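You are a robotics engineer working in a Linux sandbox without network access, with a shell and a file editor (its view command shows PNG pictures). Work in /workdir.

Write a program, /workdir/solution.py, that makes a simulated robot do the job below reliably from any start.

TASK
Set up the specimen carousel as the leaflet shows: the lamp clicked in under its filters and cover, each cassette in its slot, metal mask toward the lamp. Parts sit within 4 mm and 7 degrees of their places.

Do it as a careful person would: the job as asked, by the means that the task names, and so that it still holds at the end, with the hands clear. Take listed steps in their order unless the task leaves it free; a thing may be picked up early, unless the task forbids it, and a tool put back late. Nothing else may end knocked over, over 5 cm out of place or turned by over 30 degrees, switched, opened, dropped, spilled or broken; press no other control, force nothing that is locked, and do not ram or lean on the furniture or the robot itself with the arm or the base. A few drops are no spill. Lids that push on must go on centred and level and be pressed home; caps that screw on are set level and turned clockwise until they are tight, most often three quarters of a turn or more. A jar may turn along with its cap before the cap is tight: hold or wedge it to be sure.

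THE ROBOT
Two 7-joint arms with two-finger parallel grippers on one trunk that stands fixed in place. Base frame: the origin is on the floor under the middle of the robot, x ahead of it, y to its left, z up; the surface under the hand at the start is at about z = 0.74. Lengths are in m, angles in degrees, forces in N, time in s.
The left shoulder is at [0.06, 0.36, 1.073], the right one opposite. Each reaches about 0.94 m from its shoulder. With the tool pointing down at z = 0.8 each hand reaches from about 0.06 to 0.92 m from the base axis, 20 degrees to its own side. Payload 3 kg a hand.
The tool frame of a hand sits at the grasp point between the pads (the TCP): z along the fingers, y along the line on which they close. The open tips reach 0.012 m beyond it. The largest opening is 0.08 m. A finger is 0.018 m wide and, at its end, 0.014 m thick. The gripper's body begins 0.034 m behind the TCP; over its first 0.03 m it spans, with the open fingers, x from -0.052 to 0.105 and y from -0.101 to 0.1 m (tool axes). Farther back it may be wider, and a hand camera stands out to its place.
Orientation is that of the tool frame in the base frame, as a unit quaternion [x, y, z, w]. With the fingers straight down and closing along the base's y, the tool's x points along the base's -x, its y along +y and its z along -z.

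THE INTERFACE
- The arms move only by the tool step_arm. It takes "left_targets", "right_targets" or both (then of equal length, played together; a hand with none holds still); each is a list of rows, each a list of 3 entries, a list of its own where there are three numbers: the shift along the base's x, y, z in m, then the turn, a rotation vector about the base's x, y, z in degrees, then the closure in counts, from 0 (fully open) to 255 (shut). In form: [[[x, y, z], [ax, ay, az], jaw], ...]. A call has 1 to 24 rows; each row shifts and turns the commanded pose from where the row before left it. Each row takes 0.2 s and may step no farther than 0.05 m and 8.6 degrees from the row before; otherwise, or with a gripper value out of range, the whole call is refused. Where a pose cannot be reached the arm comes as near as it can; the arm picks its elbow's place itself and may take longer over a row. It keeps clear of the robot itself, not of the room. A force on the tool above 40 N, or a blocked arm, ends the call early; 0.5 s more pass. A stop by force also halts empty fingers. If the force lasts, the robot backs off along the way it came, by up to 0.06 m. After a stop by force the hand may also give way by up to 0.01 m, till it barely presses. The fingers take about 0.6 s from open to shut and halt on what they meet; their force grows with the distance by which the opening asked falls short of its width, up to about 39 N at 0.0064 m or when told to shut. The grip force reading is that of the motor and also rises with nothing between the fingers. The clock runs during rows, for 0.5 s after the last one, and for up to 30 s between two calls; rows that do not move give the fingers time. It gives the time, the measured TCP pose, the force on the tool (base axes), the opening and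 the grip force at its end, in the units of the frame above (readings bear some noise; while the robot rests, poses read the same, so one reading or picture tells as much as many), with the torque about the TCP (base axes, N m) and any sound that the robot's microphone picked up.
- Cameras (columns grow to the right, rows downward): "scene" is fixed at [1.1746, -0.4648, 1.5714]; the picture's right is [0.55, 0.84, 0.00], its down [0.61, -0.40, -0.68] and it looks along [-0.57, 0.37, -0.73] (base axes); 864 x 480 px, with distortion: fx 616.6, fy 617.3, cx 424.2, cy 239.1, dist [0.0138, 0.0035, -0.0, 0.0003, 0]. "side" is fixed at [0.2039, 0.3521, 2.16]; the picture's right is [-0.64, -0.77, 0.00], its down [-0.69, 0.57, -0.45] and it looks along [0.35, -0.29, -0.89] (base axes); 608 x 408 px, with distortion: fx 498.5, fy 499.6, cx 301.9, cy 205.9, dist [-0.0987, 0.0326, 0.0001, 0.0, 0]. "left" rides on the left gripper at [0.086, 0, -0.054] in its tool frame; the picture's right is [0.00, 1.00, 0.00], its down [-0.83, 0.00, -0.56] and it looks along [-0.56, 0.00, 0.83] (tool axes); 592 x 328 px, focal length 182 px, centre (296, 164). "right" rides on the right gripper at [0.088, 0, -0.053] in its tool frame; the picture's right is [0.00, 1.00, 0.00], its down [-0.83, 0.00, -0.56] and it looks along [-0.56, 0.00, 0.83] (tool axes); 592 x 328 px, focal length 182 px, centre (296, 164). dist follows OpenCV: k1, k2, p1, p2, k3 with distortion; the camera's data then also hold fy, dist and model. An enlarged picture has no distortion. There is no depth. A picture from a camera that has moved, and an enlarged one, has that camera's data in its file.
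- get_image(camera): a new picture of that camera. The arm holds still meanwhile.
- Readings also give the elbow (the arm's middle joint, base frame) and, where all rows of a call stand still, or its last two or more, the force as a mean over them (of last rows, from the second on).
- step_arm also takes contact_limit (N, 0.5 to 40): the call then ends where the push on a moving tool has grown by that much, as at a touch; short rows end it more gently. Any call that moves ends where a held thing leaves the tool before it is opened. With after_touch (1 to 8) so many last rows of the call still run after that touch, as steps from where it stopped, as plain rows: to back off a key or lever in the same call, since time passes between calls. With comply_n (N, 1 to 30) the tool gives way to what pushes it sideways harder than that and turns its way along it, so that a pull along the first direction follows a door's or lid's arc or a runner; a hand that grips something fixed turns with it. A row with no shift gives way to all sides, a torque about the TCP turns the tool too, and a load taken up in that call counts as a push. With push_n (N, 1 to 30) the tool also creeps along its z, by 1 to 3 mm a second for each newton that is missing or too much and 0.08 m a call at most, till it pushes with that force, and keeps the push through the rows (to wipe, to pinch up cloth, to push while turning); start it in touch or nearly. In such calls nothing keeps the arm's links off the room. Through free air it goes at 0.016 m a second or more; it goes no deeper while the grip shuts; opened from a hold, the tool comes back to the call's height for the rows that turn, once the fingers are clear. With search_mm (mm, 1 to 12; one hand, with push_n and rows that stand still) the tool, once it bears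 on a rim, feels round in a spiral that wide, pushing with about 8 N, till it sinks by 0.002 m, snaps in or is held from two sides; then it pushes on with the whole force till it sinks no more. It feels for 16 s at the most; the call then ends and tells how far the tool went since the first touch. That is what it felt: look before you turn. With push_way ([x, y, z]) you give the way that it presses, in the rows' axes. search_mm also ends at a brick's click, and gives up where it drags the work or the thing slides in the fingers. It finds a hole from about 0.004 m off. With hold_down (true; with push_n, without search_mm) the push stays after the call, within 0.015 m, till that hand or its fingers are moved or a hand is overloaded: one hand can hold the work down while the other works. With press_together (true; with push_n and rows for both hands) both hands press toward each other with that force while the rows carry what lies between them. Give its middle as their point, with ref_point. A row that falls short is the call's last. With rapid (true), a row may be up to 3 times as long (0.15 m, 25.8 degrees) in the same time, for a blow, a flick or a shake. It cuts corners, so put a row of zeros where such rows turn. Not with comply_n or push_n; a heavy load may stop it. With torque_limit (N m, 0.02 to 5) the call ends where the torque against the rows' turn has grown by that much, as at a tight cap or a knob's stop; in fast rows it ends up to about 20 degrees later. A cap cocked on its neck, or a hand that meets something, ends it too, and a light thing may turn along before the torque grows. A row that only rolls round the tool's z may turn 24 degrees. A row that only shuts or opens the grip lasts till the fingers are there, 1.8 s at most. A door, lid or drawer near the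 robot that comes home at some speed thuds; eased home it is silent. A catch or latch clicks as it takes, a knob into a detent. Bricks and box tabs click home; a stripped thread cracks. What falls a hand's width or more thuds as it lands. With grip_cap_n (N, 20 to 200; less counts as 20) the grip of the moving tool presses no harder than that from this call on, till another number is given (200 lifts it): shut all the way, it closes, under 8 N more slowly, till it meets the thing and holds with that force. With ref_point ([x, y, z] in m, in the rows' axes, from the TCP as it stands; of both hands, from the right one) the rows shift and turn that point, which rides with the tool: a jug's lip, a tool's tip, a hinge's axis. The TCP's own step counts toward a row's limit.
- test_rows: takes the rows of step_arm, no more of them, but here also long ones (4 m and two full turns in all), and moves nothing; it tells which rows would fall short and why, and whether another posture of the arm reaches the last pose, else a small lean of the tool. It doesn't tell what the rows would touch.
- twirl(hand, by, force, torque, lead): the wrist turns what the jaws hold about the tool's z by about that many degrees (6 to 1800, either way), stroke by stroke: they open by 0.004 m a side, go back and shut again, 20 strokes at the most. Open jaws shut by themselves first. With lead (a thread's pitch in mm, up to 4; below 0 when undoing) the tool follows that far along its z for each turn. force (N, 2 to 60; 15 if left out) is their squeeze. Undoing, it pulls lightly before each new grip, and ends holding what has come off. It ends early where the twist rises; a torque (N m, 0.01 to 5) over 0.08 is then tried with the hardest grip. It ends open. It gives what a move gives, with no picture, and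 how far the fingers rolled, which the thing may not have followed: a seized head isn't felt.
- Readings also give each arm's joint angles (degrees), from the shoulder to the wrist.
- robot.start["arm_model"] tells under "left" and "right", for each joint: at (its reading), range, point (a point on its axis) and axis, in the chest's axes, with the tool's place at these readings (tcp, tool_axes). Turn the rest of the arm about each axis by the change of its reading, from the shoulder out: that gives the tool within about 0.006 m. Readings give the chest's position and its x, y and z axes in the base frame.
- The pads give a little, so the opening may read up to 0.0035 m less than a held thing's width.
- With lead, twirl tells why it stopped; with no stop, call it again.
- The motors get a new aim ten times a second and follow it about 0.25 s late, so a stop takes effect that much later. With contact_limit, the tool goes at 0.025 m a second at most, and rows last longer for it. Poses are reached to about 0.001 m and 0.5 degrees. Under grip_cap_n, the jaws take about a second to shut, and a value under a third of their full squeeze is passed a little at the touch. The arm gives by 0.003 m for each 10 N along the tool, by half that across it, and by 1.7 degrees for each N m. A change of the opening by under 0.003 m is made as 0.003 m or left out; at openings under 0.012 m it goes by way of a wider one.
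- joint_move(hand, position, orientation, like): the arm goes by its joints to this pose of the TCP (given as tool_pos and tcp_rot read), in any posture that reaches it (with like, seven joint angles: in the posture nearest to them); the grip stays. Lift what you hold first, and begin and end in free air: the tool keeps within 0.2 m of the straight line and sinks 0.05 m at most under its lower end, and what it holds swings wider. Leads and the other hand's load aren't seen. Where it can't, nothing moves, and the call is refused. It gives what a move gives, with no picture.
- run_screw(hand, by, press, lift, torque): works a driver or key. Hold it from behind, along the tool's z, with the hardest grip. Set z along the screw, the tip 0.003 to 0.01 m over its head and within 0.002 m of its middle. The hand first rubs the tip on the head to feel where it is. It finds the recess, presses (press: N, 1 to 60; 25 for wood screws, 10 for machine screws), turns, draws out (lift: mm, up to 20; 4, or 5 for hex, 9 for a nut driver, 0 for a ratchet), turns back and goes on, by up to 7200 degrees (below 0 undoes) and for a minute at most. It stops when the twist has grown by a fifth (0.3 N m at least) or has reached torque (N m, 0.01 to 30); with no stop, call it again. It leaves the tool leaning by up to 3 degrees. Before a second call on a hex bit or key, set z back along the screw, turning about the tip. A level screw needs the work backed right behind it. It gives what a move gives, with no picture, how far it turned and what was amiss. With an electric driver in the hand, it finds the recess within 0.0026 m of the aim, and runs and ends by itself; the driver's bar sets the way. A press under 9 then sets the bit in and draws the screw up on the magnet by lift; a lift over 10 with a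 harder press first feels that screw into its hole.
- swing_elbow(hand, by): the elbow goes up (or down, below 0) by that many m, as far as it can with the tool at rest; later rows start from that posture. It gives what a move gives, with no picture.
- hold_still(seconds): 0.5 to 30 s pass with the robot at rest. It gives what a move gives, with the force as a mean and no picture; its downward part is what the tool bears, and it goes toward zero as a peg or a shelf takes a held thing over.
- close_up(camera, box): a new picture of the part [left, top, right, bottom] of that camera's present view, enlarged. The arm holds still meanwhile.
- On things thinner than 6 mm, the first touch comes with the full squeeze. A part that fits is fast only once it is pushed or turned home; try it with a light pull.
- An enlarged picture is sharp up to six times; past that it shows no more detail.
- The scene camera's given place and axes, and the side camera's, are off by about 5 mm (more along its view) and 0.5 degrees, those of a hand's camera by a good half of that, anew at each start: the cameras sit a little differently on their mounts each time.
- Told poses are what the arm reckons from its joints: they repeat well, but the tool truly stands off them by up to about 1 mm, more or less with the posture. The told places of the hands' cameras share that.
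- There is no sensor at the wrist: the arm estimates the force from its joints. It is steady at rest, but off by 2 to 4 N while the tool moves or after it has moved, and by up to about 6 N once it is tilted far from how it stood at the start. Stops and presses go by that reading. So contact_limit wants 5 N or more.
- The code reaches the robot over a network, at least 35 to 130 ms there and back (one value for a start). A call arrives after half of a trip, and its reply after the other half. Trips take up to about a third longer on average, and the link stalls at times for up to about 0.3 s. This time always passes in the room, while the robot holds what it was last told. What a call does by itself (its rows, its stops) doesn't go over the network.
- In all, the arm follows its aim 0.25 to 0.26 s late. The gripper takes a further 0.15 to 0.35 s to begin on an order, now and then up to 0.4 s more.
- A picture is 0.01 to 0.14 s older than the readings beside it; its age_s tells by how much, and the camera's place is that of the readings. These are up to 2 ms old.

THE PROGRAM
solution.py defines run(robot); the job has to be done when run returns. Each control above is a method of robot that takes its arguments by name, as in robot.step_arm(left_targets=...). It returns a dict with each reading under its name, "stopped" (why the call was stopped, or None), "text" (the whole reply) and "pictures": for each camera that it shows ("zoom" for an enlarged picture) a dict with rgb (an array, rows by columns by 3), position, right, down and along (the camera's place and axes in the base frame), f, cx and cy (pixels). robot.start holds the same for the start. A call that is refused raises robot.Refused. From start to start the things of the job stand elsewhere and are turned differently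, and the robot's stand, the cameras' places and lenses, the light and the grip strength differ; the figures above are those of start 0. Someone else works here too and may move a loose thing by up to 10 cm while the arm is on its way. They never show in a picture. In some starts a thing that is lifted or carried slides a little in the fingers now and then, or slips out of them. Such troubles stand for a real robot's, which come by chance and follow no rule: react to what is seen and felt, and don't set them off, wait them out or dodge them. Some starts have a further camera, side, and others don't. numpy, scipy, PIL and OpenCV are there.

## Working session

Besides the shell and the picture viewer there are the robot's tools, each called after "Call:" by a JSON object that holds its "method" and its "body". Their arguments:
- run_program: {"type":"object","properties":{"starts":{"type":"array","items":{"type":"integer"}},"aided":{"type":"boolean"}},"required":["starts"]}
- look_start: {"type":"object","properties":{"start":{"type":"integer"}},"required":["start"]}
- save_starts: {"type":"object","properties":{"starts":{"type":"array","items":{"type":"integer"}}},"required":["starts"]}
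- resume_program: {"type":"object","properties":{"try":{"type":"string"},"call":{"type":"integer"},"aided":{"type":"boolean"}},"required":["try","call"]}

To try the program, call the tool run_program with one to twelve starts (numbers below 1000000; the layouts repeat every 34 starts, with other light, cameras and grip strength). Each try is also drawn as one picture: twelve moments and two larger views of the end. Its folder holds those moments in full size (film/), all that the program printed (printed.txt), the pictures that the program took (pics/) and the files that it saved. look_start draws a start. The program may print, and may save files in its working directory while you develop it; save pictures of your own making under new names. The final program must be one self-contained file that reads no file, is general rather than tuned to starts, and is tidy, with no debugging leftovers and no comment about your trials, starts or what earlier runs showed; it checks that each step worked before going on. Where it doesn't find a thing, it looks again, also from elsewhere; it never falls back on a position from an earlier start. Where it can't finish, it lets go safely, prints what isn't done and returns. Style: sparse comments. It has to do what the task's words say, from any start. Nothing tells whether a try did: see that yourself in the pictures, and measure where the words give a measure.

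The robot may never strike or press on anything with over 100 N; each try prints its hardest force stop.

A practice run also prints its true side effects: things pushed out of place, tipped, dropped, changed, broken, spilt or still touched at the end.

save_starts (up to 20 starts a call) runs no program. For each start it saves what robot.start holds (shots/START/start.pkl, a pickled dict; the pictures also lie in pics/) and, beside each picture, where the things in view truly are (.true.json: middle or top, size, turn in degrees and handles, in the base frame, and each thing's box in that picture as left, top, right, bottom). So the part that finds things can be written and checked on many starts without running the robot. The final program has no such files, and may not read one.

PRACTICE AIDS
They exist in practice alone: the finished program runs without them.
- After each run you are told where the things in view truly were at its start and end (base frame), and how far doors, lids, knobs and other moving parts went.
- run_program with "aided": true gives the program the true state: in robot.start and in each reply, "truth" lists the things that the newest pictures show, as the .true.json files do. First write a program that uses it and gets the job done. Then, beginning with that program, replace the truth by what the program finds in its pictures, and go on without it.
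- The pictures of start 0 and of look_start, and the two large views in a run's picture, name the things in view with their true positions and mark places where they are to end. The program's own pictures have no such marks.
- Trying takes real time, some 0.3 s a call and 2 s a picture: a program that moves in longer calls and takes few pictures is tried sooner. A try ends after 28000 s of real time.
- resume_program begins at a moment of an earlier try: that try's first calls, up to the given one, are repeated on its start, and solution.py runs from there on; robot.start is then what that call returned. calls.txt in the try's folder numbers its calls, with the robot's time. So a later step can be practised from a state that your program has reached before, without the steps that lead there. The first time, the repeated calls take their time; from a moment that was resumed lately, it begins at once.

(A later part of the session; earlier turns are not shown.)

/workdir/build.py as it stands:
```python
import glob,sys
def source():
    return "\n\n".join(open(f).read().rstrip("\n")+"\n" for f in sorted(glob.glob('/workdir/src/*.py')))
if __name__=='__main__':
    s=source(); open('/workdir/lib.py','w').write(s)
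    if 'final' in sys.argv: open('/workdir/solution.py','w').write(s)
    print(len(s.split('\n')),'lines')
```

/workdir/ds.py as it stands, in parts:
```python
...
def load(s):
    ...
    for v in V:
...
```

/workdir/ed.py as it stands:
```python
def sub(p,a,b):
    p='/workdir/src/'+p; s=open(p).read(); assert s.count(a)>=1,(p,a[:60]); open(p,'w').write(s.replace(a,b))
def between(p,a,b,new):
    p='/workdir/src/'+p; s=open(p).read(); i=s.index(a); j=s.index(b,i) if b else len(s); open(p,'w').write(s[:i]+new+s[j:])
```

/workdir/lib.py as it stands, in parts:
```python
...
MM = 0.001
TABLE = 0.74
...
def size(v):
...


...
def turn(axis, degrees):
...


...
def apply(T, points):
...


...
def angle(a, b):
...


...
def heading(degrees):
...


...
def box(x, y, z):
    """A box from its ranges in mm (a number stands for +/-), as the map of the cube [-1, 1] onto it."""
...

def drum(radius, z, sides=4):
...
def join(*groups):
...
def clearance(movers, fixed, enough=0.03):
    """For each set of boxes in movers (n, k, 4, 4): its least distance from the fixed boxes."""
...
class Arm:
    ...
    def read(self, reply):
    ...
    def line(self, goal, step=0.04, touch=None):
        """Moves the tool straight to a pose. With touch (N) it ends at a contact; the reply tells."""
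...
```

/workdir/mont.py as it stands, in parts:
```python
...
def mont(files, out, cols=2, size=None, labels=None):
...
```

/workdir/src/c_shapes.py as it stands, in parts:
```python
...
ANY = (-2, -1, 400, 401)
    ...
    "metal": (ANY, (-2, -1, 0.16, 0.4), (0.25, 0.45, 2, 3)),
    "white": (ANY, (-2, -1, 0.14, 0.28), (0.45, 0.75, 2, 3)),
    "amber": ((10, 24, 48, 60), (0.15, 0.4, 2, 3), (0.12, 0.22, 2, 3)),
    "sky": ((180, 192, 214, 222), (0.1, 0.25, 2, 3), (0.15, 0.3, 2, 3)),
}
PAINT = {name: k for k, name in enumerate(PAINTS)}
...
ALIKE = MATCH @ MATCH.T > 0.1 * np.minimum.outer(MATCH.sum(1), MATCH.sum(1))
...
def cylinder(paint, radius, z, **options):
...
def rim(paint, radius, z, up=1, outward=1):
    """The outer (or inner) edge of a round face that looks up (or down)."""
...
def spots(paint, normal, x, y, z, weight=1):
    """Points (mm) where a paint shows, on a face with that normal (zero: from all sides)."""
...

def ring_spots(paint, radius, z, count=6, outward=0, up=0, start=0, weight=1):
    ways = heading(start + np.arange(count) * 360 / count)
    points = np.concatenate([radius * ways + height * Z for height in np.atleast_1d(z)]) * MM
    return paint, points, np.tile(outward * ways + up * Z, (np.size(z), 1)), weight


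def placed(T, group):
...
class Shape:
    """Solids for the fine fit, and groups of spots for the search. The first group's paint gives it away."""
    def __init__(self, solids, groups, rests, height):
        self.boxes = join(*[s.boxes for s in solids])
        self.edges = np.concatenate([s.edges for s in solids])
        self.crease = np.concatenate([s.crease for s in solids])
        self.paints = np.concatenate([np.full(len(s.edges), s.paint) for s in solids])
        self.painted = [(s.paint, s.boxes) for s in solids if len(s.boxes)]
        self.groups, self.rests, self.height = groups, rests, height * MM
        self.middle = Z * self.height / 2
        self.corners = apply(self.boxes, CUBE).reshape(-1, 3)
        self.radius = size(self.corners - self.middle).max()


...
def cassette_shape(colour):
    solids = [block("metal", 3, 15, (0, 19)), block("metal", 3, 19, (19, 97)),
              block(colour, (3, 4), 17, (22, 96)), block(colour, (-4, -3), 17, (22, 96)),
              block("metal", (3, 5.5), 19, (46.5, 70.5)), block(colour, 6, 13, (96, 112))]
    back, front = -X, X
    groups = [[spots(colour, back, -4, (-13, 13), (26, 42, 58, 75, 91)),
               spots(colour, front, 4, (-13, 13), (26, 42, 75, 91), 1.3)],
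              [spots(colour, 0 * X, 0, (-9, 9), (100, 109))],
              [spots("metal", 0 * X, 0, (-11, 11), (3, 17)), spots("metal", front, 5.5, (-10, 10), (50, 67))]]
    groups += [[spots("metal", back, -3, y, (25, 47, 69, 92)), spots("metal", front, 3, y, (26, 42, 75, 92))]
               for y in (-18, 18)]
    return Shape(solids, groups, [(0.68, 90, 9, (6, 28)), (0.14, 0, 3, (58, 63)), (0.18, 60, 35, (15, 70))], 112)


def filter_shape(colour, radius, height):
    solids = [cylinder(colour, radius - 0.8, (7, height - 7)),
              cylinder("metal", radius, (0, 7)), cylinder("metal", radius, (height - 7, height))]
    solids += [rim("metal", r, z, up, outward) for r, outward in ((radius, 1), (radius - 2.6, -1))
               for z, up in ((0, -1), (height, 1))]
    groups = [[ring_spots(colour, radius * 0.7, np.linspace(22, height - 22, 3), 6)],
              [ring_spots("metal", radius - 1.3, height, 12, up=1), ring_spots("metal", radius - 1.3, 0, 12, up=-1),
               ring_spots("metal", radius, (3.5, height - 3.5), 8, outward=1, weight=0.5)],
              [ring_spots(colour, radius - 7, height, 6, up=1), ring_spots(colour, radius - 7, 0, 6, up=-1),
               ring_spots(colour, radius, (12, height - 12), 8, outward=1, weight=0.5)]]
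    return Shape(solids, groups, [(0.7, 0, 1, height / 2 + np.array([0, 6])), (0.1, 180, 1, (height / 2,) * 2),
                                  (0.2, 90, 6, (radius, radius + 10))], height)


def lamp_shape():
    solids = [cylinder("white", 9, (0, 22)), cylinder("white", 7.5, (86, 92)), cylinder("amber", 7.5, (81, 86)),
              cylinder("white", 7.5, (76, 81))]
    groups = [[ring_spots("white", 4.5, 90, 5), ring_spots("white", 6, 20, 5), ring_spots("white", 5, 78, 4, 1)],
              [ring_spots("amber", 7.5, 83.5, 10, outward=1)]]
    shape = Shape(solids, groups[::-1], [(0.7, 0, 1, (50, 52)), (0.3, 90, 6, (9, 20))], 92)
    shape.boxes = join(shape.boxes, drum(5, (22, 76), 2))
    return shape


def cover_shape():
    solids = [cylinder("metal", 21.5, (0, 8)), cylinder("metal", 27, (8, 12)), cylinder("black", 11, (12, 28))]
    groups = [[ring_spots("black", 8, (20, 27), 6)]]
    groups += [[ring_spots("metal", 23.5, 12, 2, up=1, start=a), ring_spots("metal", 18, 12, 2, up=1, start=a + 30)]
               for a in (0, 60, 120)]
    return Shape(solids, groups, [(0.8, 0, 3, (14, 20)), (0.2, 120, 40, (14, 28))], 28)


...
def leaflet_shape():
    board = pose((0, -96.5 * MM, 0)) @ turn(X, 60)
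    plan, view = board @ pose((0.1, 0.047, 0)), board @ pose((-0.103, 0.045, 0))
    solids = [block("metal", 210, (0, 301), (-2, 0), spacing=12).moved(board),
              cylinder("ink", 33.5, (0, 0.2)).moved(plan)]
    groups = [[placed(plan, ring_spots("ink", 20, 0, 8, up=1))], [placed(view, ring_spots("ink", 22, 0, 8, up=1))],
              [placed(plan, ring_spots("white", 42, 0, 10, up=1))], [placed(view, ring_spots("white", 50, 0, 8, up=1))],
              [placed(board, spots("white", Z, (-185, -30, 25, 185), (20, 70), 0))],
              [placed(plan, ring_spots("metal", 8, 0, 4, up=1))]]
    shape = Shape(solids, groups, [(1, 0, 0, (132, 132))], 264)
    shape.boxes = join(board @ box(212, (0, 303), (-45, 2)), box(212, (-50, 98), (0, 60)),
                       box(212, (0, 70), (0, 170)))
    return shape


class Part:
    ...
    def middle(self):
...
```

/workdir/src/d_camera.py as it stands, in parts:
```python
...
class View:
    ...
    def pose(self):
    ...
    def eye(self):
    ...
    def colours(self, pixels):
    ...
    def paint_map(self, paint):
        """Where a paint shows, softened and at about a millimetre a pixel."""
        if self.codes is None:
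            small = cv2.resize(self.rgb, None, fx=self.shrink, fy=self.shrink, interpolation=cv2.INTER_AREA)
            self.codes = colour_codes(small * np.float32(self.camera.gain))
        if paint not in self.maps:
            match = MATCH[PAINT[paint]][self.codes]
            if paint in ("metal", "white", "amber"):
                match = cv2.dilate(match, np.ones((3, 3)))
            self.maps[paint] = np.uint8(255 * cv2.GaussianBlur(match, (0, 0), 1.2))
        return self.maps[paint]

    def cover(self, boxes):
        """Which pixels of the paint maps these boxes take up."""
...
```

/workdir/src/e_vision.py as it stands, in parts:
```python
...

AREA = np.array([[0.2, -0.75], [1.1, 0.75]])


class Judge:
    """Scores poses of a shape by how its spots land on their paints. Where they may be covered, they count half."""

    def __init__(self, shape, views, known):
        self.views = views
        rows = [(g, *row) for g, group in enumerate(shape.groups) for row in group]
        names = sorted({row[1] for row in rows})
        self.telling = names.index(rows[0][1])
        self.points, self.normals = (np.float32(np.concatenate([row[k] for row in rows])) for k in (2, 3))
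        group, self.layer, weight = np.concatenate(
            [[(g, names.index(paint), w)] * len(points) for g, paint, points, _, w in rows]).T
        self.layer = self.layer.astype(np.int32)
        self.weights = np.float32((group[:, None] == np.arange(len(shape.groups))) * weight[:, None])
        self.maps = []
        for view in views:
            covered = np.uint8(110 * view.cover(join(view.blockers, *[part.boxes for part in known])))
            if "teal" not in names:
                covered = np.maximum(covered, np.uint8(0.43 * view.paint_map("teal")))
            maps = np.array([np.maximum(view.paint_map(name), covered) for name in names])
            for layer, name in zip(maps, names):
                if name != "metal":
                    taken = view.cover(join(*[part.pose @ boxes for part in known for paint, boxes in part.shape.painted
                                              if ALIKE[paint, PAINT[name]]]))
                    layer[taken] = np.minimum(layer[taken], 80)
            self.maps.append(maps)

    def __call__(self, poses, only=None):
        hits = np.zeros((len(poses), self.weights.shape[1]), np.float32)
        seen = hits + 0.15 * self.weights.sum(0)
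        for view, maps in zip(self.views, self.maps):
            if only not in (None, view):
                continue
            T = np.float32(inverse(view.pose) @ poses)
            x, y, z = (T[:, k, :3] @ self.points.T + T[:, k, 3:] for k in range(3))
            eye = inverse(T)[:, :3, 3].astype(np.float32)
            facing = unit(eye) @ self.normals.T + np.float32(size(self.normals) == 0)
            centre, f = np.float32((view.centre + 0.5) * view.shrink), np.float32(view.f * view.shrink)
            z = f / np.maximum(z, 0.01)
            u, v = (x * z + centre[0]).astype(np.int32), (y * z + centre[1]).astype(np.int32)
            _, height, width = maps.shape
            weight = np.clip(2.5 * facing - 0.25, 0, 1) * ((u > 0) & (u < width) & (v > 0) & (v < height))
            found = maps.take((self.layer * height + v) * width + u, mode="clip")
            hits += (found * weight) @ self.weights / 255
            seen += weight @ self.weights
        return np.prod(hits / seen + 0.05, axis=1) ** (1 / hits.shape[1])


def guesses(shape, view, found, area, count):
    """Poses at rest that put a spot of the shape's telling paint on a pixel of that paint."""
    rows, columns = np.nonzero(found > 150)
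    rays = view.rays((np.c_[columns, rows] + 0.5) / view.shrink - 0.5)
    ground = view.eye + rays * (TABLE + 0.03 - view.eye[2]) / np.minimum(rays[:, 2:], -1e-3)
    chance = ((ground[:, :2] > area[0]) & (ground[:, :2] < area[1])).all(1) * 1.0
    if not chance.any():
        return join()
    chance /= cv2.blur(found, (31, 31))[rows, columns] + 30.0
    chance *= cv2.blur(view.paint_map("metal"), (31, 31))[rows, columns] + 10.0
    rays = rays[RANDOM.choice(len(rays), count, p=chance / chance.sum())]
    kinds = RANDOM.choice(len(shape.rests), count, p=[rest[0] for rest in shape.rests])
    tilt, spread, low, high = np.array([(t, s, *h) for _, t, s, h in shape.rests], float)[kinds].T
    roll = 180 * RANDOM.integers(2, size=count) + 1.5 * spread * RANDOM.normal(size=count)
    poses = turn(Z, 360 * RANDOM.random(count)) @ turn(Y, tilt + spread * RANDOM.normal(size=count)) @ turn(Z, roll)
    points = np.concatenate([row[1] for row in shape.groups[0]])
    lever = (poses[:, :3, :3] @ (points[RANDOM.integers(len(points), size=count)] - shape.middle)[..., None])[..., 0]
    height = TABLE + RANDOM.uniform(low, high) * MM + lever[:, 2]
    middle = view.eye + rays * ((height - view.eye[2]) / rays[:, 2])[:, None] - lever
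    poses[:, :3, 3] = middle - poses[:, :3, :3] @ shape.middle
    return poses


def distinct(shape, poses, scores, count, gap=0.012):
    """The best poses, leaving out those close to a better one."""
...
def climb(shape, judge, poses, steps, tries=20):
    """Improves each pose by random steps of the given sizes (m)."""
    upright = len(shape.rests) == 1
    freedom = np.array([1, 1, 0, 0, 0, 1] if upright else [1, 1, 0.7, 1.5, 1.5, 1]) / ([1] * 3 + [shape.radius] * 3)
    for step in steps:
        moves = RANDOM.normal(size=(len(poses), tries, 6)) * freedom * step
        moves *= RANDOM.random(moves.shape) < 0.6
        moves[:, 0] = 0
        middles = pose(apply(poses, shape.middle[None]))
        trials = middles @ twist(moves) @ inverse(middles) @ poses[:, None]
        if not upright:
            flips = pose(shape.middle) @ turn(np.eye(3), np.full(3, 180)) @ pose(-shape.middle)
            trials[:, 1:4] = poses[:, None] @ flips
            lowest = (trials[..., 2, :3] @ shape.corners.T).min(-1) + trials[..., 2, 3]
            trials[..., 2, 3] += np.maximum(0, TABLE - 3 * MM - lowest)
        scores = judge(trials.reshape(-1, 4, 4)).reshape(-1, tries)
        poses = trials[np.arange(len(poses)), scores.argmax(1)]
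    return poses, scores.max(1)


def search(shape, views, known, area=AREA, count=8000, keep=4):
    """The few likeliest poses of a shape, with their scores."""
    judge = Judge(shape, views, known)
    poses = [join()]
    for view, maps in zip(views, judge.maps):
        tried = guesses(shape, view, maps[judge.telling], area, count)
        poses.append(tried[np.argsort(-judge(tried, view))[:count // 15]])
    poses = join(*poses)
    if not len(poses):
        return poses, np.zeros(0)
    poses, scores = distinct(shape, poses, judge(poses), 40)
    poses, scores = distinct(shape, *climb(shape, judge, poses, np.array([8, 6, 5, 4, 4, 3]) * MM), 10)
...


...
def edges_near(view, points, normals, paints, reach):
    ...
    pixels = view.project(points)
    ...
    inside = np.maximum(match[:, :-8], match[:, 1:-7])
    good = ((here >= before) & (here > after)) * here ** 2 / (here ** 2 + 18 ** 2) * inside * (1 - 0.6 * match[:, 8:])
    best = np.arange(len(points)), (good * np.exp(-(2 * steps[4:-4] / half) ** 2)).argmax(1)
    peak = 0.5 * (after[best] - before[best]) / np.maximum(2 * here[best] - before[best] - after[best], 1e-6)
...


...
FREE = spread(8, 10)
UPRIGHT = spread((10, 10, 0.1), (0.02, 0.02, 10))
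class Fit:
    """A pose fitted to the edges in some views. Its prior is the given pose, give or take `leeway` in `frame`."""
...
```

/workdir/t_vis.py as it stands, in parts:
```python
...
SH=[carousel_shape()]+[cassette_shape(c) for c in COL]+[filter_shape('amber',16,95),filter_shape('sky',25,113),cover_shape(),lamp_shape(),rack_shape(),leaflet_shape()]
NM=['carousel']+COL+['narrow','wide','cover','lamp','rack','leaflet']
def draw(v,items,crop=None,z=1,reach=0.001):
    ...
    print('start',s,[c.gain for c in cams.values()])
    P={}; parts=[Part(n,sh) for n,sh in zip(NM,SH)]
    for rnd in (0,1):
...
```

View /workdir/v/a.png

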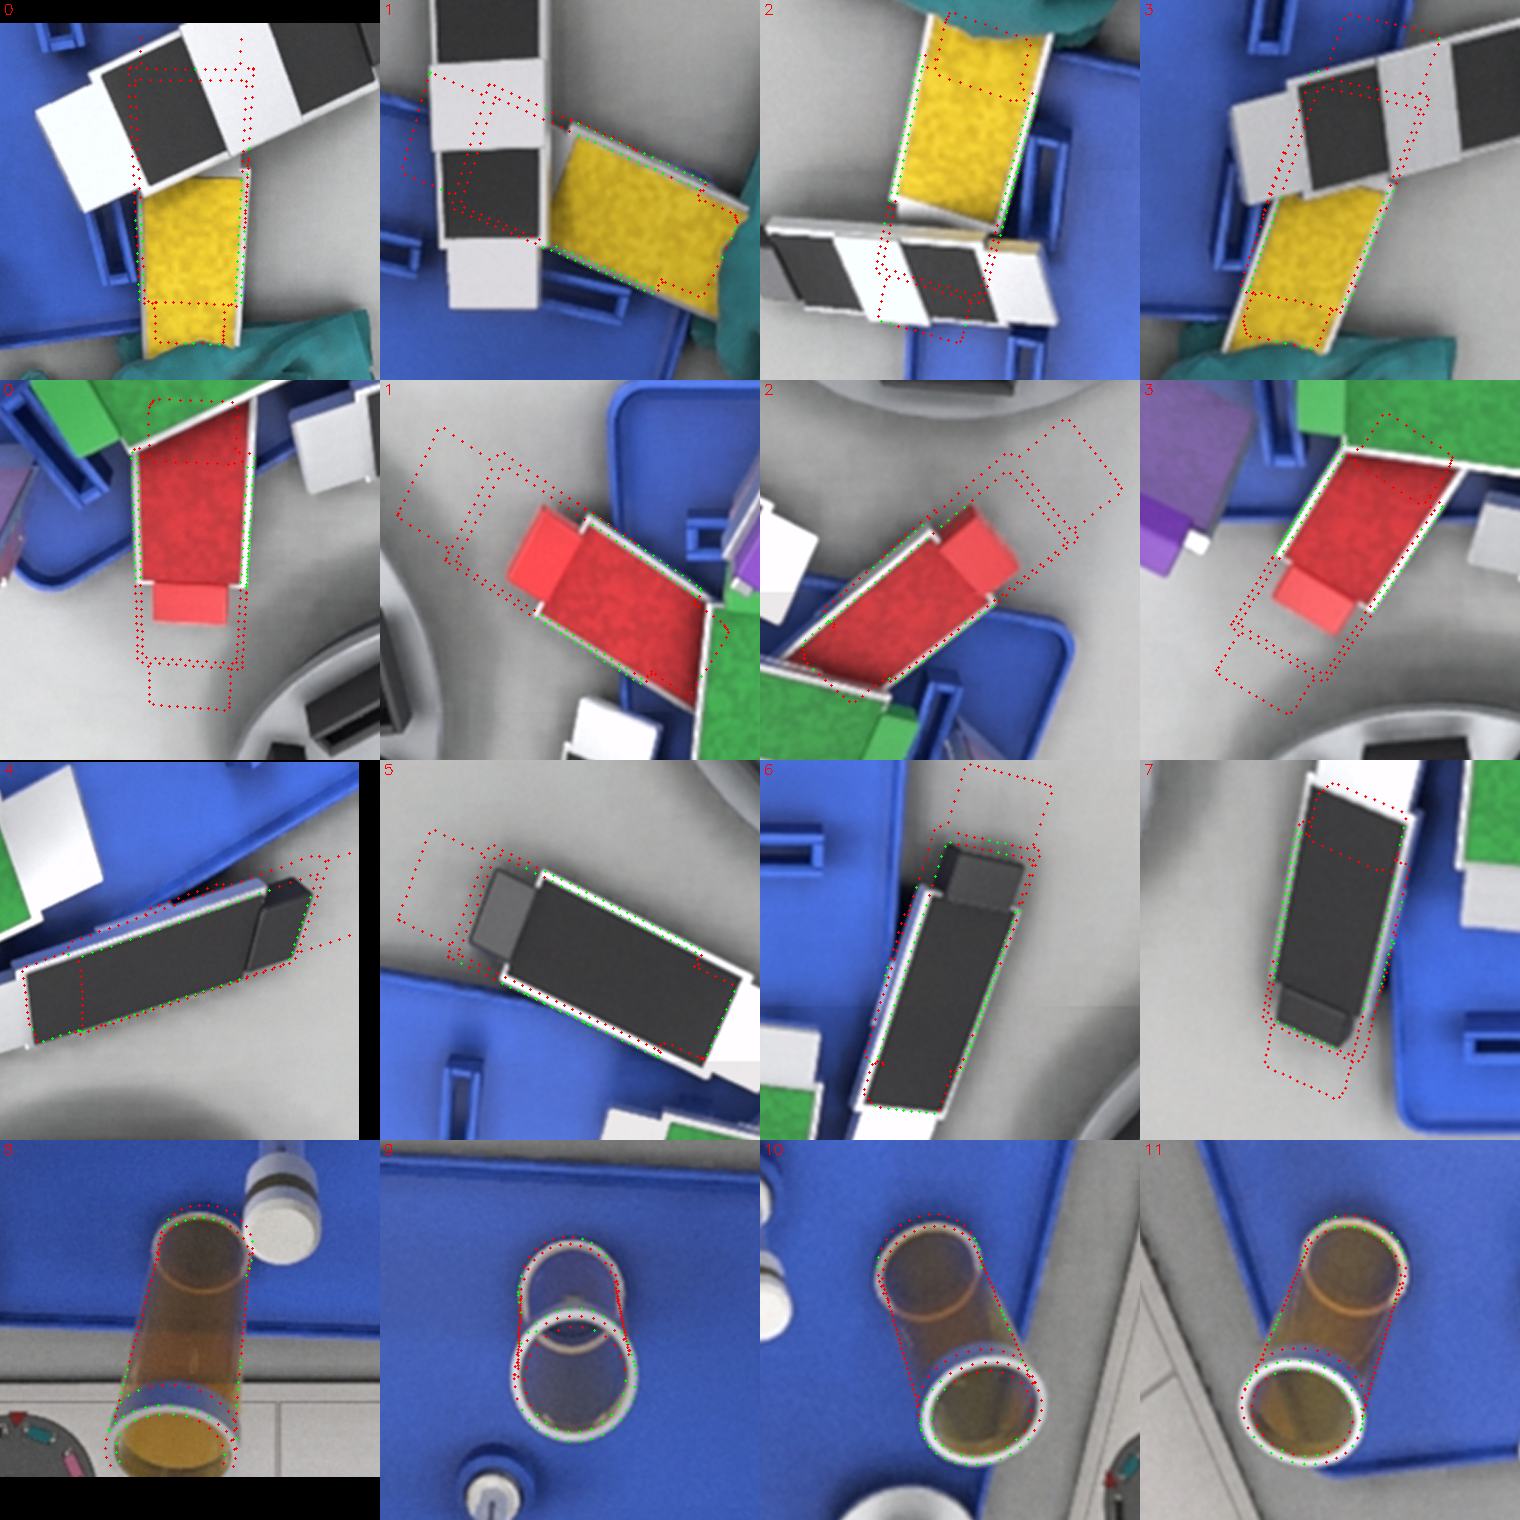

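```bash
cd /workdir; python3 - <<'EOF'
from ed import *
C='c_shapes.py'; E='e_vision.py'; D='d_camera.py'
sub(C,'''    "sky": ((180, 192, 214, 222), (0.1, 0.25, 2, 3), (0.15, 0.3, 2, 3)),''','''    "sky": ((180, 192, 222, 240), (0.1, 0.25, 2, 3), (0.15, 0.3, 2, 3)),''')
sub(C,'''((10, 24, 48, 60), (0.15, 0.4, 2, 3), (0.12, 0.22, 2, 3))''','''((335, 378, 408, 425), (0.08, 0.3, 2, 3), (0.1, 0.2, 2, 3))''')
between(C,'    groups = [[spots(colour, back','    return Shape(solids, groups, [(0.68','''    groups = [[spots(colour, back, -4, (-13, 13), z), spots(colour, front, 4, (-13, 13), z)]
              for z in ((25, 34, 43), (74, 83, 92))]
    groups += [[spots("metal", back, -3, y, (25, 47, 69, 92)), spots("metal", front, 3, y, (26, 42, 75, 92))]
               for y in (-18, 18)]
    groups += [[spots(colour, back, -4, (-10, 10), (50, 67)), spots("metal", front, 5.5, (-10, 10), (50, 67))],
               [spots(colour, 0 * X, 0, (-9, 9), (100, 109))],
               [spots("metal", back, -3, (-11, 11), (3, 18)), spots("metal", front, 3, (-11, 11), (3, 18))]]
    if colour != "blue":
        groups += [[spots("no " + colour, side, 4 * side[0], y, z) for side in (back, front)
                    for y, z in (((-17, 17), 104), (0, (12, 118)))]]
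''')
between(C,'    solids = [cylinder(colour, radius - 0.8','    return Shape(solids, groups, [(0.7, 0, 1, height','''    solids = [cylinder(colour, radius - 0.8, (7, height - 7)),
              cylinder("metal", radius, (0, 7)), cylinder("metal", radius, (height - 7, height))]
    solids += [rim("white", r, z, up, outward) for r, outward in ((radius, 1), (radius - 2.4, -1))
               for z, up in ((0, -1), (height, 1))]
    groups = [[ring_spots(colour, radius * 0.6, np.linspace(22, height - 22, 3), 4)],
              [ring_spots("no white", radius - 6, z, 6, up=up) for z, up in ((0, -1), (height, 1))],
              [ring_spots("no " + colour, radius + 4, (7, height), 6)] * (colour == "amber")
              + [ring_spots("metal", radius - 1.2, (7, height - 7), 8, outward=1)]]
    groups += [[ring_spots("metal", radius - 1.2, z, 12, up=up, arc=(a, a + 120)) for z, up in ((0, -1), (height, 1))]
               + [ring_spots("metal", radius, (3.5, height - 3.5), 6, outward=1, arc=(a, a + 120), weight=0.2)]
               for a in (0, 120, 240)]
''')
between(C,'def ring_spots(','    points = np.conc','''def ring_spots(paint, radius, z, count=6, outward=0, up=0, arc=(0, 360), weight=1):
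    ways = heading(np.arange(*arc, 360 / count))
''')
between(C,'    groups += [[ring_spots("metal", 23.5','    return Shape(solids, groups, [(0.8','''    groups += [[ring_spots("metal", r, 12, 9, up=1, arc=(a, a + 120)) for r in (17, 24)] for a in (0, 120, 240)]
''')
sub(C,'board @ box(212, (0, 303), (-45, 2))','board @ box(210, (0, 301), (-45, -1))')
sub(C,'''box(212, (-50, 98), (0, 60)),
                       box(212, (0, 70), (0, 170)))''','''box(210, (-50, 98), (0, 60)),
                       box(210, (5, 70), (0, 170)))''')
sub(D,'''        if paint not in self.maps:
''','''        if paint.startswith("no "):
            return 255 - self.paint_map(paint[3:])
        if paint not in self.maps:
''')
between(E,'        for view in views:\n            covered','    def __call__','''        for view in views:
            covered = view.cover(join(view.blockers, *[part.boxes for part in known]))
            floor = np.maximum(covered * COVERED, view.paint_map("teal") / 255 * COVERED * ("teal" not in names))
            maps = np.array([np.maximum(view.paint_map(name), np.uint8(floor)) for name in names])
            for layer, name in zip(maps, names):
                if name in PAINT:
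                    taken = view.cover(join(*[part.pose @ boxes for part in known for paint, boxes in part.shape.painted
                                              if ALIKE[paint, PAINT[name]]]))
                    layer[taken] = np.minimum(layer[taken], COVERED)
            self.maps.append(maps)

''')
sub(E,'they count half','they count less')
sub(E,'AREA = np','COVERED = 150\nAREA = np')
sub(E,'found > 150','found > COVERED')
between(E,'            flips = pose(shape.middle)','            lowest =','''            trials[:, 1:4] = poses[:, None] @ shape.flips[1:]
''')
sub(C,'''        self.corners = apply''','''        self.flips = pose(self.middle) @ turn(np.r_[[Z], np.eye(3)], np.array([0, 180, 180, 180])) @ pose(-self.middle)
        self.corners = apply''')
between(E,'def search(','    poses = [join()]','''def search(shape, judge, area, count, keep=4):
    """The few likeliest poses of a shape, with their scores."""
''')
sub(E,'for view, maps in zip(views, judge.maps):\n        tried','for view, maps in zip(judge.views, judge.maps):\n        tried')
sub(E,'''    good = ((here >= before) & (here > after)) * here ** 2 / (here ** 2 + 18 ** 2) * inside * (1 - 0.6 * match[:, 8:])
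''','''    light = colours.min(2)
    likely = np.where(paints[:, None] == PAINT["white"], light[:, 2:-6] > light[:, 6:-2], inside * (1 - 0.6 * match[:, 8:]))
    good = ((here >= before) & (here > after)) * here ** 2 / (here ** 2 + 18 ** 2) * likely
''')
s=open('src/e_vision.py').read()
s+='''

def find(shape, views, known, area=AREA, count=8000):
    """The best fit of a shape anywhere in the area, with its merit; or None."""
    judge = Judge(shape, views, known)
    boxes = join(*[part.boxes for part in known])
    upright = len(shape.rests) == 1

    def best_of(poses):
        fits = [Fit(shape, start, views, boxes, UPRIGHT if upright else FREE) for start in poses]
        for fit in fits:
            fit.score = judge(fit.pose[None])[0]
            fit.merit = fit.score ** 2 * fit.quality
        return max(fits, key=lambda fit: fit.merit, default=None)

    poses, scores = search(shape, judge, area, count)
    best = best_of(poses)
    if best and not upright:
        slid = join(best.pose @ shape.flips[:, None] @ pose(np.arange(-48, 49, 2)[:, None] * MM * Z))
        slid, _ = climb(shape, judge, distinct(shape, slid, judge(slid), 4, 0.007)[0], [1.5 * MM] * 2)
        best = max(best, best_of(slid), key=lambda fit: fit.merit)
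    return best
'''
open('src/e_vision.py','w').write(s)
s=open('t_vis.py').read()
i=s.index("    P={}; parts")
s=s[:i]+'''    P={}; parts=[Part(n,sh) for n,sh in zip(NM,SH)]; line=[]
    for rnd in (0,1):
      for k in [0,15,2,3,5,8,6,4,9,1,13,10,11,12,7,14]:
        sh=SH[k]
        if parts[k].sure: continue
        known=[p for p in parts if p.sure and p.name!='rack']; kb=join(*[p.boxes for p in known])
        area=AREA
        if k==14: m=np.median([p.middle[:2] for p in parts[1:10] if p.sure],0); area=np.array([m-0.2,m+0.2])
        t=time.time(); f=find(sh,S,known,area,8000*(1+3*rnd))
        if k==0:
            f=Fit(sh,f.pose,S+[v for v in V if v.tag=='carousel'],join(),UPRIGHT,reaches=(7,5,4,3,2,1.2,0.8),cameras=list(cams.values())); f.score=1; f.merit=f.quality
        tr=np.array(T[k]['centre']) if k<14 else apply(f.pose,sh.middle)
        P[k]=parts[k].pose=f.pose
        parts[k].sure=f.merit>0.27
        e=(apply(P[k],sh.middle)-tr)*1e3; te=angle(P[k][:3,2],Z)-T[k]['tilt'] if k<14 else 0
        if k in(10,11): te=min(te,180-te)
        line.append('%s %.2f %.2f'%(NM[k],f.score,f.quality)+(' %s t%.0f'%(e.round(),te) if size(e)>2.5 or abs(te)>2 else '')+('' if parts[k].sure else ' ??'))
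    print(' | '.join(line))
    pickle.dump((P,{n:(c.offset,c.gain) for n,c in cams.items()}),open('data/%d.fit'%s,'wb'))
'''
open('t_vis.py','w').write(s)
EOF
python3 build.py; export OMP_NUM_THREADS=1 OPENBLAS_NUM_THREADS=1; time (python3 t_vis.py 2 0 > v/1.txt & python3 t_vis.py 9 1; wait; cat v/1.txt)
```

```text
960 lines
start 9 [array([0.97, 1.  , 1.04]), array([1.  , 0.99, 1.  ])]
carousel 1.00 0.61 | leaflet 0.87 0.42 | red 0.81 0.24 [20. 27.  3.] t13 ?? | green 0.96 0.55 | purple 0.74 0.08 [203. 315. -28.] t59 ?? | pink 0.95 0.44 [ 1. -2.  1.] t2 | orange 0.97 0.55 | yellow 0.94 0.50 | teal 0.91 0.38 [ 1. -1. -1.] t2 | black 0.94 0.49 | lamp 0.74 0.18 [ 291. -192.  -23.] t100 ?? | narrow 0.84 0.34 ?? | wide 0.88 0.37 | cover 0.97 0.55 [ 1. -1.  1.] t3 | blue 0.97 0.56 [ 2. -2.  0.] t2 | rack 0.80 0.37 ?? | red 0.82 0.50 | purple 0.75 0.05 [157. 317. -41.] t79 ?? | lamp 0.74 0.19 [ 291. -192.  -23.] t100 ?? | narrow 0.84 0.34 ?? | rack 0.82 0.38 ??
start 1 [array([0.97, 1.  , 1.04]), array([1.  , 0.99, 1.01])]
carousel 1.00 0.58 | leaflet 0.80 0.41 ?? | red 0.93 0.52 [1. 1. 0.] t2 | green 0.93 0.55 | purple 0.96 0.59 | pink 0.69 0.14 [138. 149. -53.] t90 ?? | orange 0.85 0.48 | yellow 0.92 0.42 | teal 0.92 0.41 | black 0.71 0.08 [148.  69.  -3.] t3 ?? | lamp 0.72 0.42 ?? | narrow 0.89 0.33 ?? | wide 0.87 0.35 ?? | cover 0.97 0.51 | blue 0.95 0.50 | rack 0.85 0.40 | leaflet 0.80 0.41 ?? | pink 0.71 0.13 [ 23. -59. -49.] t85 ?? | black 0.71 0.15 [  34. -127.   -1.] t-6 ?? | lamp 0.72 0.42 ?? | narrow 0.88 0.34 ?? | wide 0.86 0.35 ??
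start 2 [array([0.98, 1.  , 1.02]), array([0.94, 1.  , 1.06])]
carousel 1.00 0.67 | leaflet 0.88 0.46 | red 0.77 0.19 [-322. -397.   -7.] t3 ?? | green 0.97 0.48 | purple 0.95 0.49 | pink 0.94 0.52 | orange 0.95 0.56 | yellow 0.80 0.30 ?? | teal 0.77 0.20 [-457. -484.   -1.] t-1 ?? | black 0.80 0.00 [-241. -500.    5.] t-34 ?? | lamp 0.94 0.45 | narrow 0.88 0.39 | wide 0.87 0.41 | cover 0.92 0.55 [-1.  0.  0.] t4 | blue 0.77 0.21 [ 102. -642.  -16.] t17 ?? | rack 0.77 0.35 ?? | red 0.95 0.56 | yellow 0.80 0.30 ?? | teal 0.91 0.38 | black 0.95 0.47 | blue 0.75 0.20 [ 102. -636.  -17.] t18 ?? | rack 0.77 0.36 ??
start 0 [array([1.02, 0.99, 1.  ]), array([1.  , 1.  , 1.01])]
carousel 1.00 0.63 [ 2.  2. -0.] t0 | leaflet 0.77 0.44 ?? | red 0.88 0.47 | green 0.94 0.51 | purple 0.96 0.57 | pink 0.97 0.57 [ 1.  0. -1.] t2 | orange 0.96 0.55 | yellow 0.97 0.55 | teal 0.92 0.46 | black 0.86 0.52 [ 2.  2. -2.] t1 | lamp 0.74 0.42 ?? | narrow 0.88 0.36 | wide 0.92 0.40 | cover 0.95 0.56 | blue 0.91 0.44 [ 1.  1. -2.] t-0 | rack 0.70 0.03 ?? | leaflet 0.77 0.45 ?? | lamp 0.74 0.42 ?? | rack 0.71 0.03 ??
real	0m56.217s
user	1m41.351s
sys	0m4.164s
```

```bash
cd /workdir; python3 - <<'EOF'
from ed import *
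C='c_shapes.py'; E='e_vision.py'; D='d_camera.py'
between(E,'class Judge:','    def __call__','''class Judge:
    """Scores poses of a shape by how its spots land on their paints. A spot that may be covered neither fits nor
    misses, but the telling paint has to show where no known thing explains it."""

    def __init__(self, shape, views, known):
        self.views = views
        groups = shape.groups + [[("", *row[1:]) for row in shape.telling]]
        rows = [(g, *row) for g, group in enumerate(groups) for row in group]
        names = sorted({row[1] for row in rows})
        self.points, self.normals = (np.float32(np.concatenate([row[k] for row in rows])) for k in (2, 3))
        group, layer, weight = np.concatenate(
            [[(g, names.index(paint), w)] * len(points) for g, paint, points, _, w in rows]).T
        self.layer = layer.astype(np.int32)
        self.weights = np.float32((group[:, None] == np.arange(len(groups))) * weight[:, None])
        self.powers = np.r_[np.full(len(shape.groups), 1 / len(shape.groups)), 0.3]
        self.maps = []
        for view in views:
            covered = view.cover(join(view.blockers, *[part.boxes for part in known]))
            floor = np.uint8(COVERED * np.maximum(covered, view.paint_map("teal") / 255 * ("teal" not in names)))
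            layers = []
            for name in names:
                paint = name or shape.telling[0][0]
                layer = np.maximum(view.paint_map(paint), floor * bool(name))
                if paint in PAINT:
                    taken = view.cover(join(view.blockers, *[part.pose @ boxes for part in known for other, boxes
                                                             in part.shape.painted if ALIKE[other, PAINT[paint]]]))
                    layer[taken] = np.minimum(layer[taken], COVERED if name else 30)
                layers.append(layer)
            self.maps.append(np.array(layers))

''')
sub(E,'return np.prod(hits / seen + 0.05, axis=1) ** (1 / hits.shape[1])','return np.prod((hits / seen + 0.05) ** self.powers, axis=1)')
sub(E,'maps[judge.telling]','maps[0]')
sub(E,'for row in shape.groups[0]]','for row in shape.telling]')
sub(C,'''        self.middle = Z''','''        self.telling = [row for group in groups for row in group if row[0] == groups[0][0][0]]
        self.middle = Z''')
sub(C,'''        self.painted = [(s.paint, s.boxes) for s in solids if len(s.boxes)]''','''        self.painted = [(s.paint, s.boxes) for s in solids]''')
sub(C,'''    shape = Shape(solids, groups, [(1, 0, 0, (132, 132))], 264)
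''','''    shape = Shape(solids, groups, [(1, 0, 0, (132, 132))], 264)
    shape.painted = [(paint, solids[0].boxes) for paint in PAINT.values()]
''')
sub(E,'''        for fit in fits:
            fit.score = judge(fit.pose[None])[0]
''','''        for fit in fits:
            sunk = TABLE - apply(fit.pose, shape.corners)[:, 2].min()
            crushed = -clearance((fit.pose @ shape.boxes)[None], boxes)[0]
            fit.score = judge(fit.pose[None])[0] * (1 if upright or max(sunk, crushed) < 6 * MM else 0.7)
''')
s=open('t_vis.py').read()
s=s.replace("f.merit>0.27","f.merit>0.22")
open('t_vis.py','w').write(s)
EOF
python3 build.py; cat > tv.sh <<'EOF'
export OMP_NUM_THREADS=1 OPENBLAS_NUM_THREADS=1
echo $@ | tr ' ' '\n' | xargs -P2 -I{} sh -c 'python3 t_vis.py {} > v/t{}.txt 2>&1'; for s in $@; do cat v/t$s.txt; done
EOF
time sh tv.sh 2 9 1 0
```

```text
969 lines
start 2 [array([0.98, 1.  , 1.02]), array([0.94, 1.  , 1.06])]
carousel 1.00 0.67 | leaflet 0.82 0.47 | red 0.94 0.57 | green 0.96 0.48 | purple 0.94 0.49 | pink 0.90 0.52 | orange 0.94 0.56 | yellow 0.70 0.30 ?? | teal 0.88 0.38 | black 0.93 0.47 | lamp 0.90 0.44 | narrow 0.82 0.39 | wide 0.83 0.41 | cover 0.86 0.55 [-1.  0.  0.] t4 | blue 0.88 0.49 | rack 0.70 0.38 ?? | yellow 0.69 0.40 [ -4. -10.  -1.] t-1 ?? | rack 0.70 0.38 ??
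start 9 [array([0.97, 1.  , 1.04]), array([1.  , 0.99, 1.  ])]
carousel 1.00 0.61 | leaflet 0.81 0.42 | red 0.74 0.24 [20. 27.  3.] t13 ?? | green 0.95 0.55 | purple 0.59 0.29 ?? | pink 0.95 0.44 | orange 0.96 0.55 | yellow 0.93 0.50 | teal 0.90 0.38 [ 1. -1. -1.] t2 | black 0.93 0.49 | lamp 0.27 0.11 [-179. -653.  -37.] t97 ?? | narrow 0.76 0.34 ?? | wide 0.86 0.37 | cover 0.93 0.55 [ 1. -1.  1.] t3 | blue 0.96 0.56 [ 2. -2.  0.] t2 | rack 0.73 0.37 ?? | red 0.75 0.50 | purple 0.59 0.29 ?? | lamp 0.28 0.13 [-265. -584.  -40.] t102 ?? | narrow 0.75 0.34 ?? | rack 0.75 0.38 ??
start 1 [array([0.97, 1.  , 1.04]), array([1.  , 0.99, 1.01])]
carousel 1.00 0.58 | leaflet 0.75 0.41 | red 0.91 0.52 [1. 1. 0.] t2 | green 0.91 0.55 | purple 0.96 0.60 | pink 0.64 0.37 ?? | orange 0.81 0.48 | yellow 0.91 0.42 | teal 0.90 0.40 | black 0.75 0.48 | lamp 0.43 0.31 [ -7. 291. -20.] t42 ?? | narrow 0.79 0.33 ?? | wide 0.84 0.35 | cover 0.95 0.52 | blue 0.94 0.51 | rack 0.79 0.40 | pink 0.56 0.37 ?? | lamp 0.61 0.42 ?? | narrow 0.78 0.33 ??
start 0 [array([1.02, 0.99, 1.  ]), array([1.  , 1.  , 1.01])]
carousel 1.00 0.63 [ 2.  2. -0.] t0 | leaflet 0.72 0.45 | red 0.82 0.47 | green 0.93 0.51 | purple 0.96 0.57 | pink 0.97 0.58 | orange 0.96 0.55 | yellow 0.97 0.56 | teal 0.91 0.47 | black 0.74 0.52 [ 2.  2. -2.] t1 | lamp 0.44 0.29 [ -24. -266.  -14.] t69 ?? | narrow 0.79 0.35 ?? | wide 0.90 0.40 | cover 0.94 0.54 | blue 0.73 0.15 [-30. 516.  -7.] t-1 ?? | rack 0.56 0.37 ?? | lamp 0.64 0.42 ?? | narrow 0.77 0.35 ?? | blue 0.89 0.44 [ 1.  1. -2.] t-0 | rack 0.56 0.35 ??
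real	1m7.792s
user	1m54.609s
sys	0m8.174s
```

```bash
cd /workdir; python3 - <<'EOF'
from ed import *
C='c_shapes.py'; E='e_vision.py'; D='d_camera.py'
between(C,'def lamp_shape','    shape.boxes = join(shape.boxes, drum(5','''def lamp_shape():
    solids = [cylinder("white", 9, (0, 22)), cylinder("white", 7.5, (86, 92)), cylinder("white", 7.5, (76, 81)),
              rim("white", 7.5, 92)]
    groups = [[ring_spots("white", 4, 90, 6)], [ring_spots("white", 6, 21, 6)],
              [ring_spots("no white", 12, 92, 8)], [ring_spots("no white", 14, 18, 8)],
              [ring_spots("no white", 7.5, 83.5, 8, outward=1), ring_spots("no white", 9, (40, 60), 4, weight=0.3)]]
    shape = Shape(solids, groups, [(0.7, 0, 1, (50, 52)), (0.3, 90, 6, (9, 20))], 92)
''')
sub(C,'''    "white": (ANY, (-2, -1, 0.14, 0.28), (0.45, 0.75, 2, 3)),''','''    "white": (ANY, (-2, -1, 0.2, 0.45), (0.3, 0.5, 2, 3)),''')
sub(C,'[placed(plan, ring_spots("white", 42','[placed(plan, ring_spots("no ink", 42')
sub(C,'[placed(view, ring_spots("white", 50','[placed(view, ring_spots("no ink", 50')
sub(C,'[placed(board, spots("white"','[placed(board, spots("no ink"')
sub(C,'ring_spots("metal", radius - 1.2, z, 12, up=up, arc','ring_spots("white", radius - 1.2, z, 12, up=up, arc')
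between(D,'            if paint in ("metal"','            self.maps[paint]','''            if paint == "white":
                light = np.uint8((self.codes >> 12) * 4)
                proud = cv2.morphologyEx(light, cv2.MORPH_TOPHAT, np.ones((27, 27)))
                match = match * np.clip((proud - 14.0) / 22, 0, 1)
            if paint in ("metal", "white"):
                match = cv2.dilate(match, np.ones((3, 3)))
''')
s=open('t_vis.py').read()
s=s.replace("f.merit>0.22","f.score>0.55 and f.quality>0.27").replace("9,1,13,10,11,12,7,14","9,1,10,11,12,13,7,14")
open('t_vis.py','w').write(s)
EOF
python3 build.py; sh tv.sh 2 9 1 0 | tr '|' '\n' | grep -E "lamp|narrow|wide|leaflet|start|\?\?" | tr '\n' '|'
cat > t_near.py <<'EOF'
from t_vis import *
ims=[]
for s in map(int,sys.argv[2:]):
    T,V,cams=load(s); P,cal=pickle.load(open('data/%d.fit'%s,'rb'))
    for n,c in cams.items(): c.offset,c.gain=cal[n]
    for v in V:
        if v.tag.startswith('near'):
            k=int(v.tag[4:]); kb=join(*[P[j]@SH[j].boxes for j in range(14) if j!=k])
            f=Fit(SH[k],P[k],[v],kb); m=apply(f.pose,SH[k].middle)
            print(s,NM[k],'q %.2f'%f.quality,f.count,((m-T[k]['centre'])*1e3).round(1),'tilt %.1f/%d'%(angle(f.pose[:3,2],Z),T[k]['tilt']),(f.doubt[:3]*1e3).round(2),np.degrees(f.doubt[3:]).round(1))
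            if NM[k] in sys.argv[1].split(','): ims.append(draw(v,[(SH[k],f.pose)],(m,{12:60,13:110}.get(k,125)),{12:4,13:2.2}.get(k,2)))
mont(ims[:8],'v/a.png',4,(480,480))
EOF
echo; python3 t_near.py lamp,narrow,wide,cover 2 9 1 0
```

```text
974 lines
start 2 [array([0.98, 1.  , 1.02]), array([0.94, 1.  , 1.06])]| leaflet 0.83 0.46 | narrow 0.72 0.39 | wide 0.72 0.42 | lamp 0.72 0.46 | blue 0.75 0.17 [-119. -484.  -14.] t17 ?? |start 9 [array([0.97, 1.  , 1.04]), array([1.  , 0.99, 1.  ])]| leaflet 0.83 0.42 | red 0.74 0.24 [20. 27.  3.] t13 ?? | narrow 0.70 0.34 | wide 0.78 0.37 | lamp 0.79 0.46 |start 1 [array([0.97, 1.  , 1.04]), array([1.  , 0.99, 1.01])]| leaflet 0.83 0.41 | narrow 0.72 0.34 | wide 0.70 0.35 | lamp 0.77 0.49 |start 0 [array([1.02, 0.99, 1.  ]), array([1.  , 1.  , 1.01])]| leaflet 0.81 0.44 | narrow 0.72 0.35 | wide 0.71 0.39 | lamp 0.82 0.48 |
2 yellow q 0.50 157 [-0.2  2.1 -1.2] tilt 88.4/88 [0.24 0.58 1.11] [1.5 2.2 0.3]
2 pink q 0.62 190 [ 0.9 -0.2 -1.7] tilt 92.3/94 [0.14 0.3  0.86] [1.  2.  0.2]
2 blue q 0.57 172 [1.  1.7 0.5] tilt 72.2/72 [0.29 0.4  0.91] [0.9 1.5 0.5]
2 green q 0.54 198 [ 1.1  0.1 -1.3] tilt 80.1/80 [0.27 0.24 0.91] [1.2 1.1 0.3]
2 narrow q 0.42 186 [-2.   0.7  5.1] tilt 1.7/0 [0.4  0.24 0.7 ] [ 0.4  0.3 10. ]
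2 lamp q 0.56 99 [3.5 0.8 5.8] tilt 1.2/0 [0.81 0.76 1.67] [0.3 0.4 9.9]
2 wide q 0.40 268 [-1.5  0.1  3.9] tilt 179.5/0 [0.25 0.14 0.45] [0.2 0.2 8.8]
9 lamp q 0.54 100 [-3.6 -0.4  7.4] tilt 1.2/0 [0.83 0.76 1.66] [0.3 0.4 9.4]
9 wide q 0.54 262 [-0.  -0.5  3.4] tilt 179.2/0 [0.24 0.27 0.34] [0.2 0.2 8.3]
9 blue q 0.69 198 [ 0.9 -1.5 -1.5] tilt 83.0/83 [0.17 0.23 0.83] [1.3 1.4 0.3]
9 red q 0.64 127 [ 1.3 -0.2 -0.7] tilt 87.7/84 [0.3  0.46 1.45] [1.8 1.8 0.3]
9 orange q 0.67 191 [ 0.7 -0.6 -2.9] tilt 90.9/89 [0.1  0.31 0.78] [0.8 1.9 0.2]
1 yellow q 0.52 200 [ 0.5  1.4 -4.6] tilt 84.6/86 [0.14 0.28 0.98] [1.2 2.3 0.4]
1 purple q 0.59 196 [ 0.7 -0.2 -2.1] tilt 91.8/90 [0.3  0.11 0.92] [0.8 0.9 0.2]
1 red q 0.63 202 [0.8 0.6 1.4] tilt 79.9/76 [0.16 0.25 0.7 ] [1.2 1.8 0.4]
1 blue q 0.66 199 [ 0.2 -1.1 -1.7] tilt 89.7/89 [0.1  0.26 0.78] [0.9 2.  0.2]
1 narrow q 0.39 186 [-1.3 -0.7  5.2] tilt 1.6/0 [0.37 0.31 0.66] [0.4 0.3 9.9]
1 lamp q 0.48 100 [3.3 0.2 5.2] tilt 1.1/0 [0.85 0.57 1.74] [0.3 0.4 9.1]
1 wide q 0.32 268 [-1.2 -0.2  3.8] tilt 179.4/0 [0.27 0.23 0.47] [0.2 0.2 8.3]
0 wide q 0.52 264 [-0.9  1.5  3.9] tilt 179.0/0 [0.24 0.15 0.36] [0.2 0.2 8.1]
0 lamp q 0.56 100 [-4.4  0.9  7. ] tilt 1.1/0 [0.85 0.53 1.71] [0.3 0.5 9.3]
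0 narrow q 0.41 180 [-1.9  1.1  5.7] tilt 1.8/0 [0.42 0.33 0.76] [0.4 0.3 9.5]
0 teal q 0.57 199 [ 0.5 -0.6 -3.2] tilt 96.8/97 [0.15 0.37 1.  ] [0.9 1.6 0.3]
0 black q 0.58 157 [ 0.8 -0.9 -4.4] tilt 90.4/91 [0.13 0.68 1.19] [1.2 1.8 0.2]
0 purple q 0.60 197 [ 1.8  0.7 -6. ] tilt 94.8/92 [0.28 0.17 0.93] [1.3 1.2 0.2]
0 red q 0.57 198 [ 0.9 -0.9 -4.4] tilt 92.6/94 [0.13 0.31 0.97] [0.9 1.5 0.2]
```

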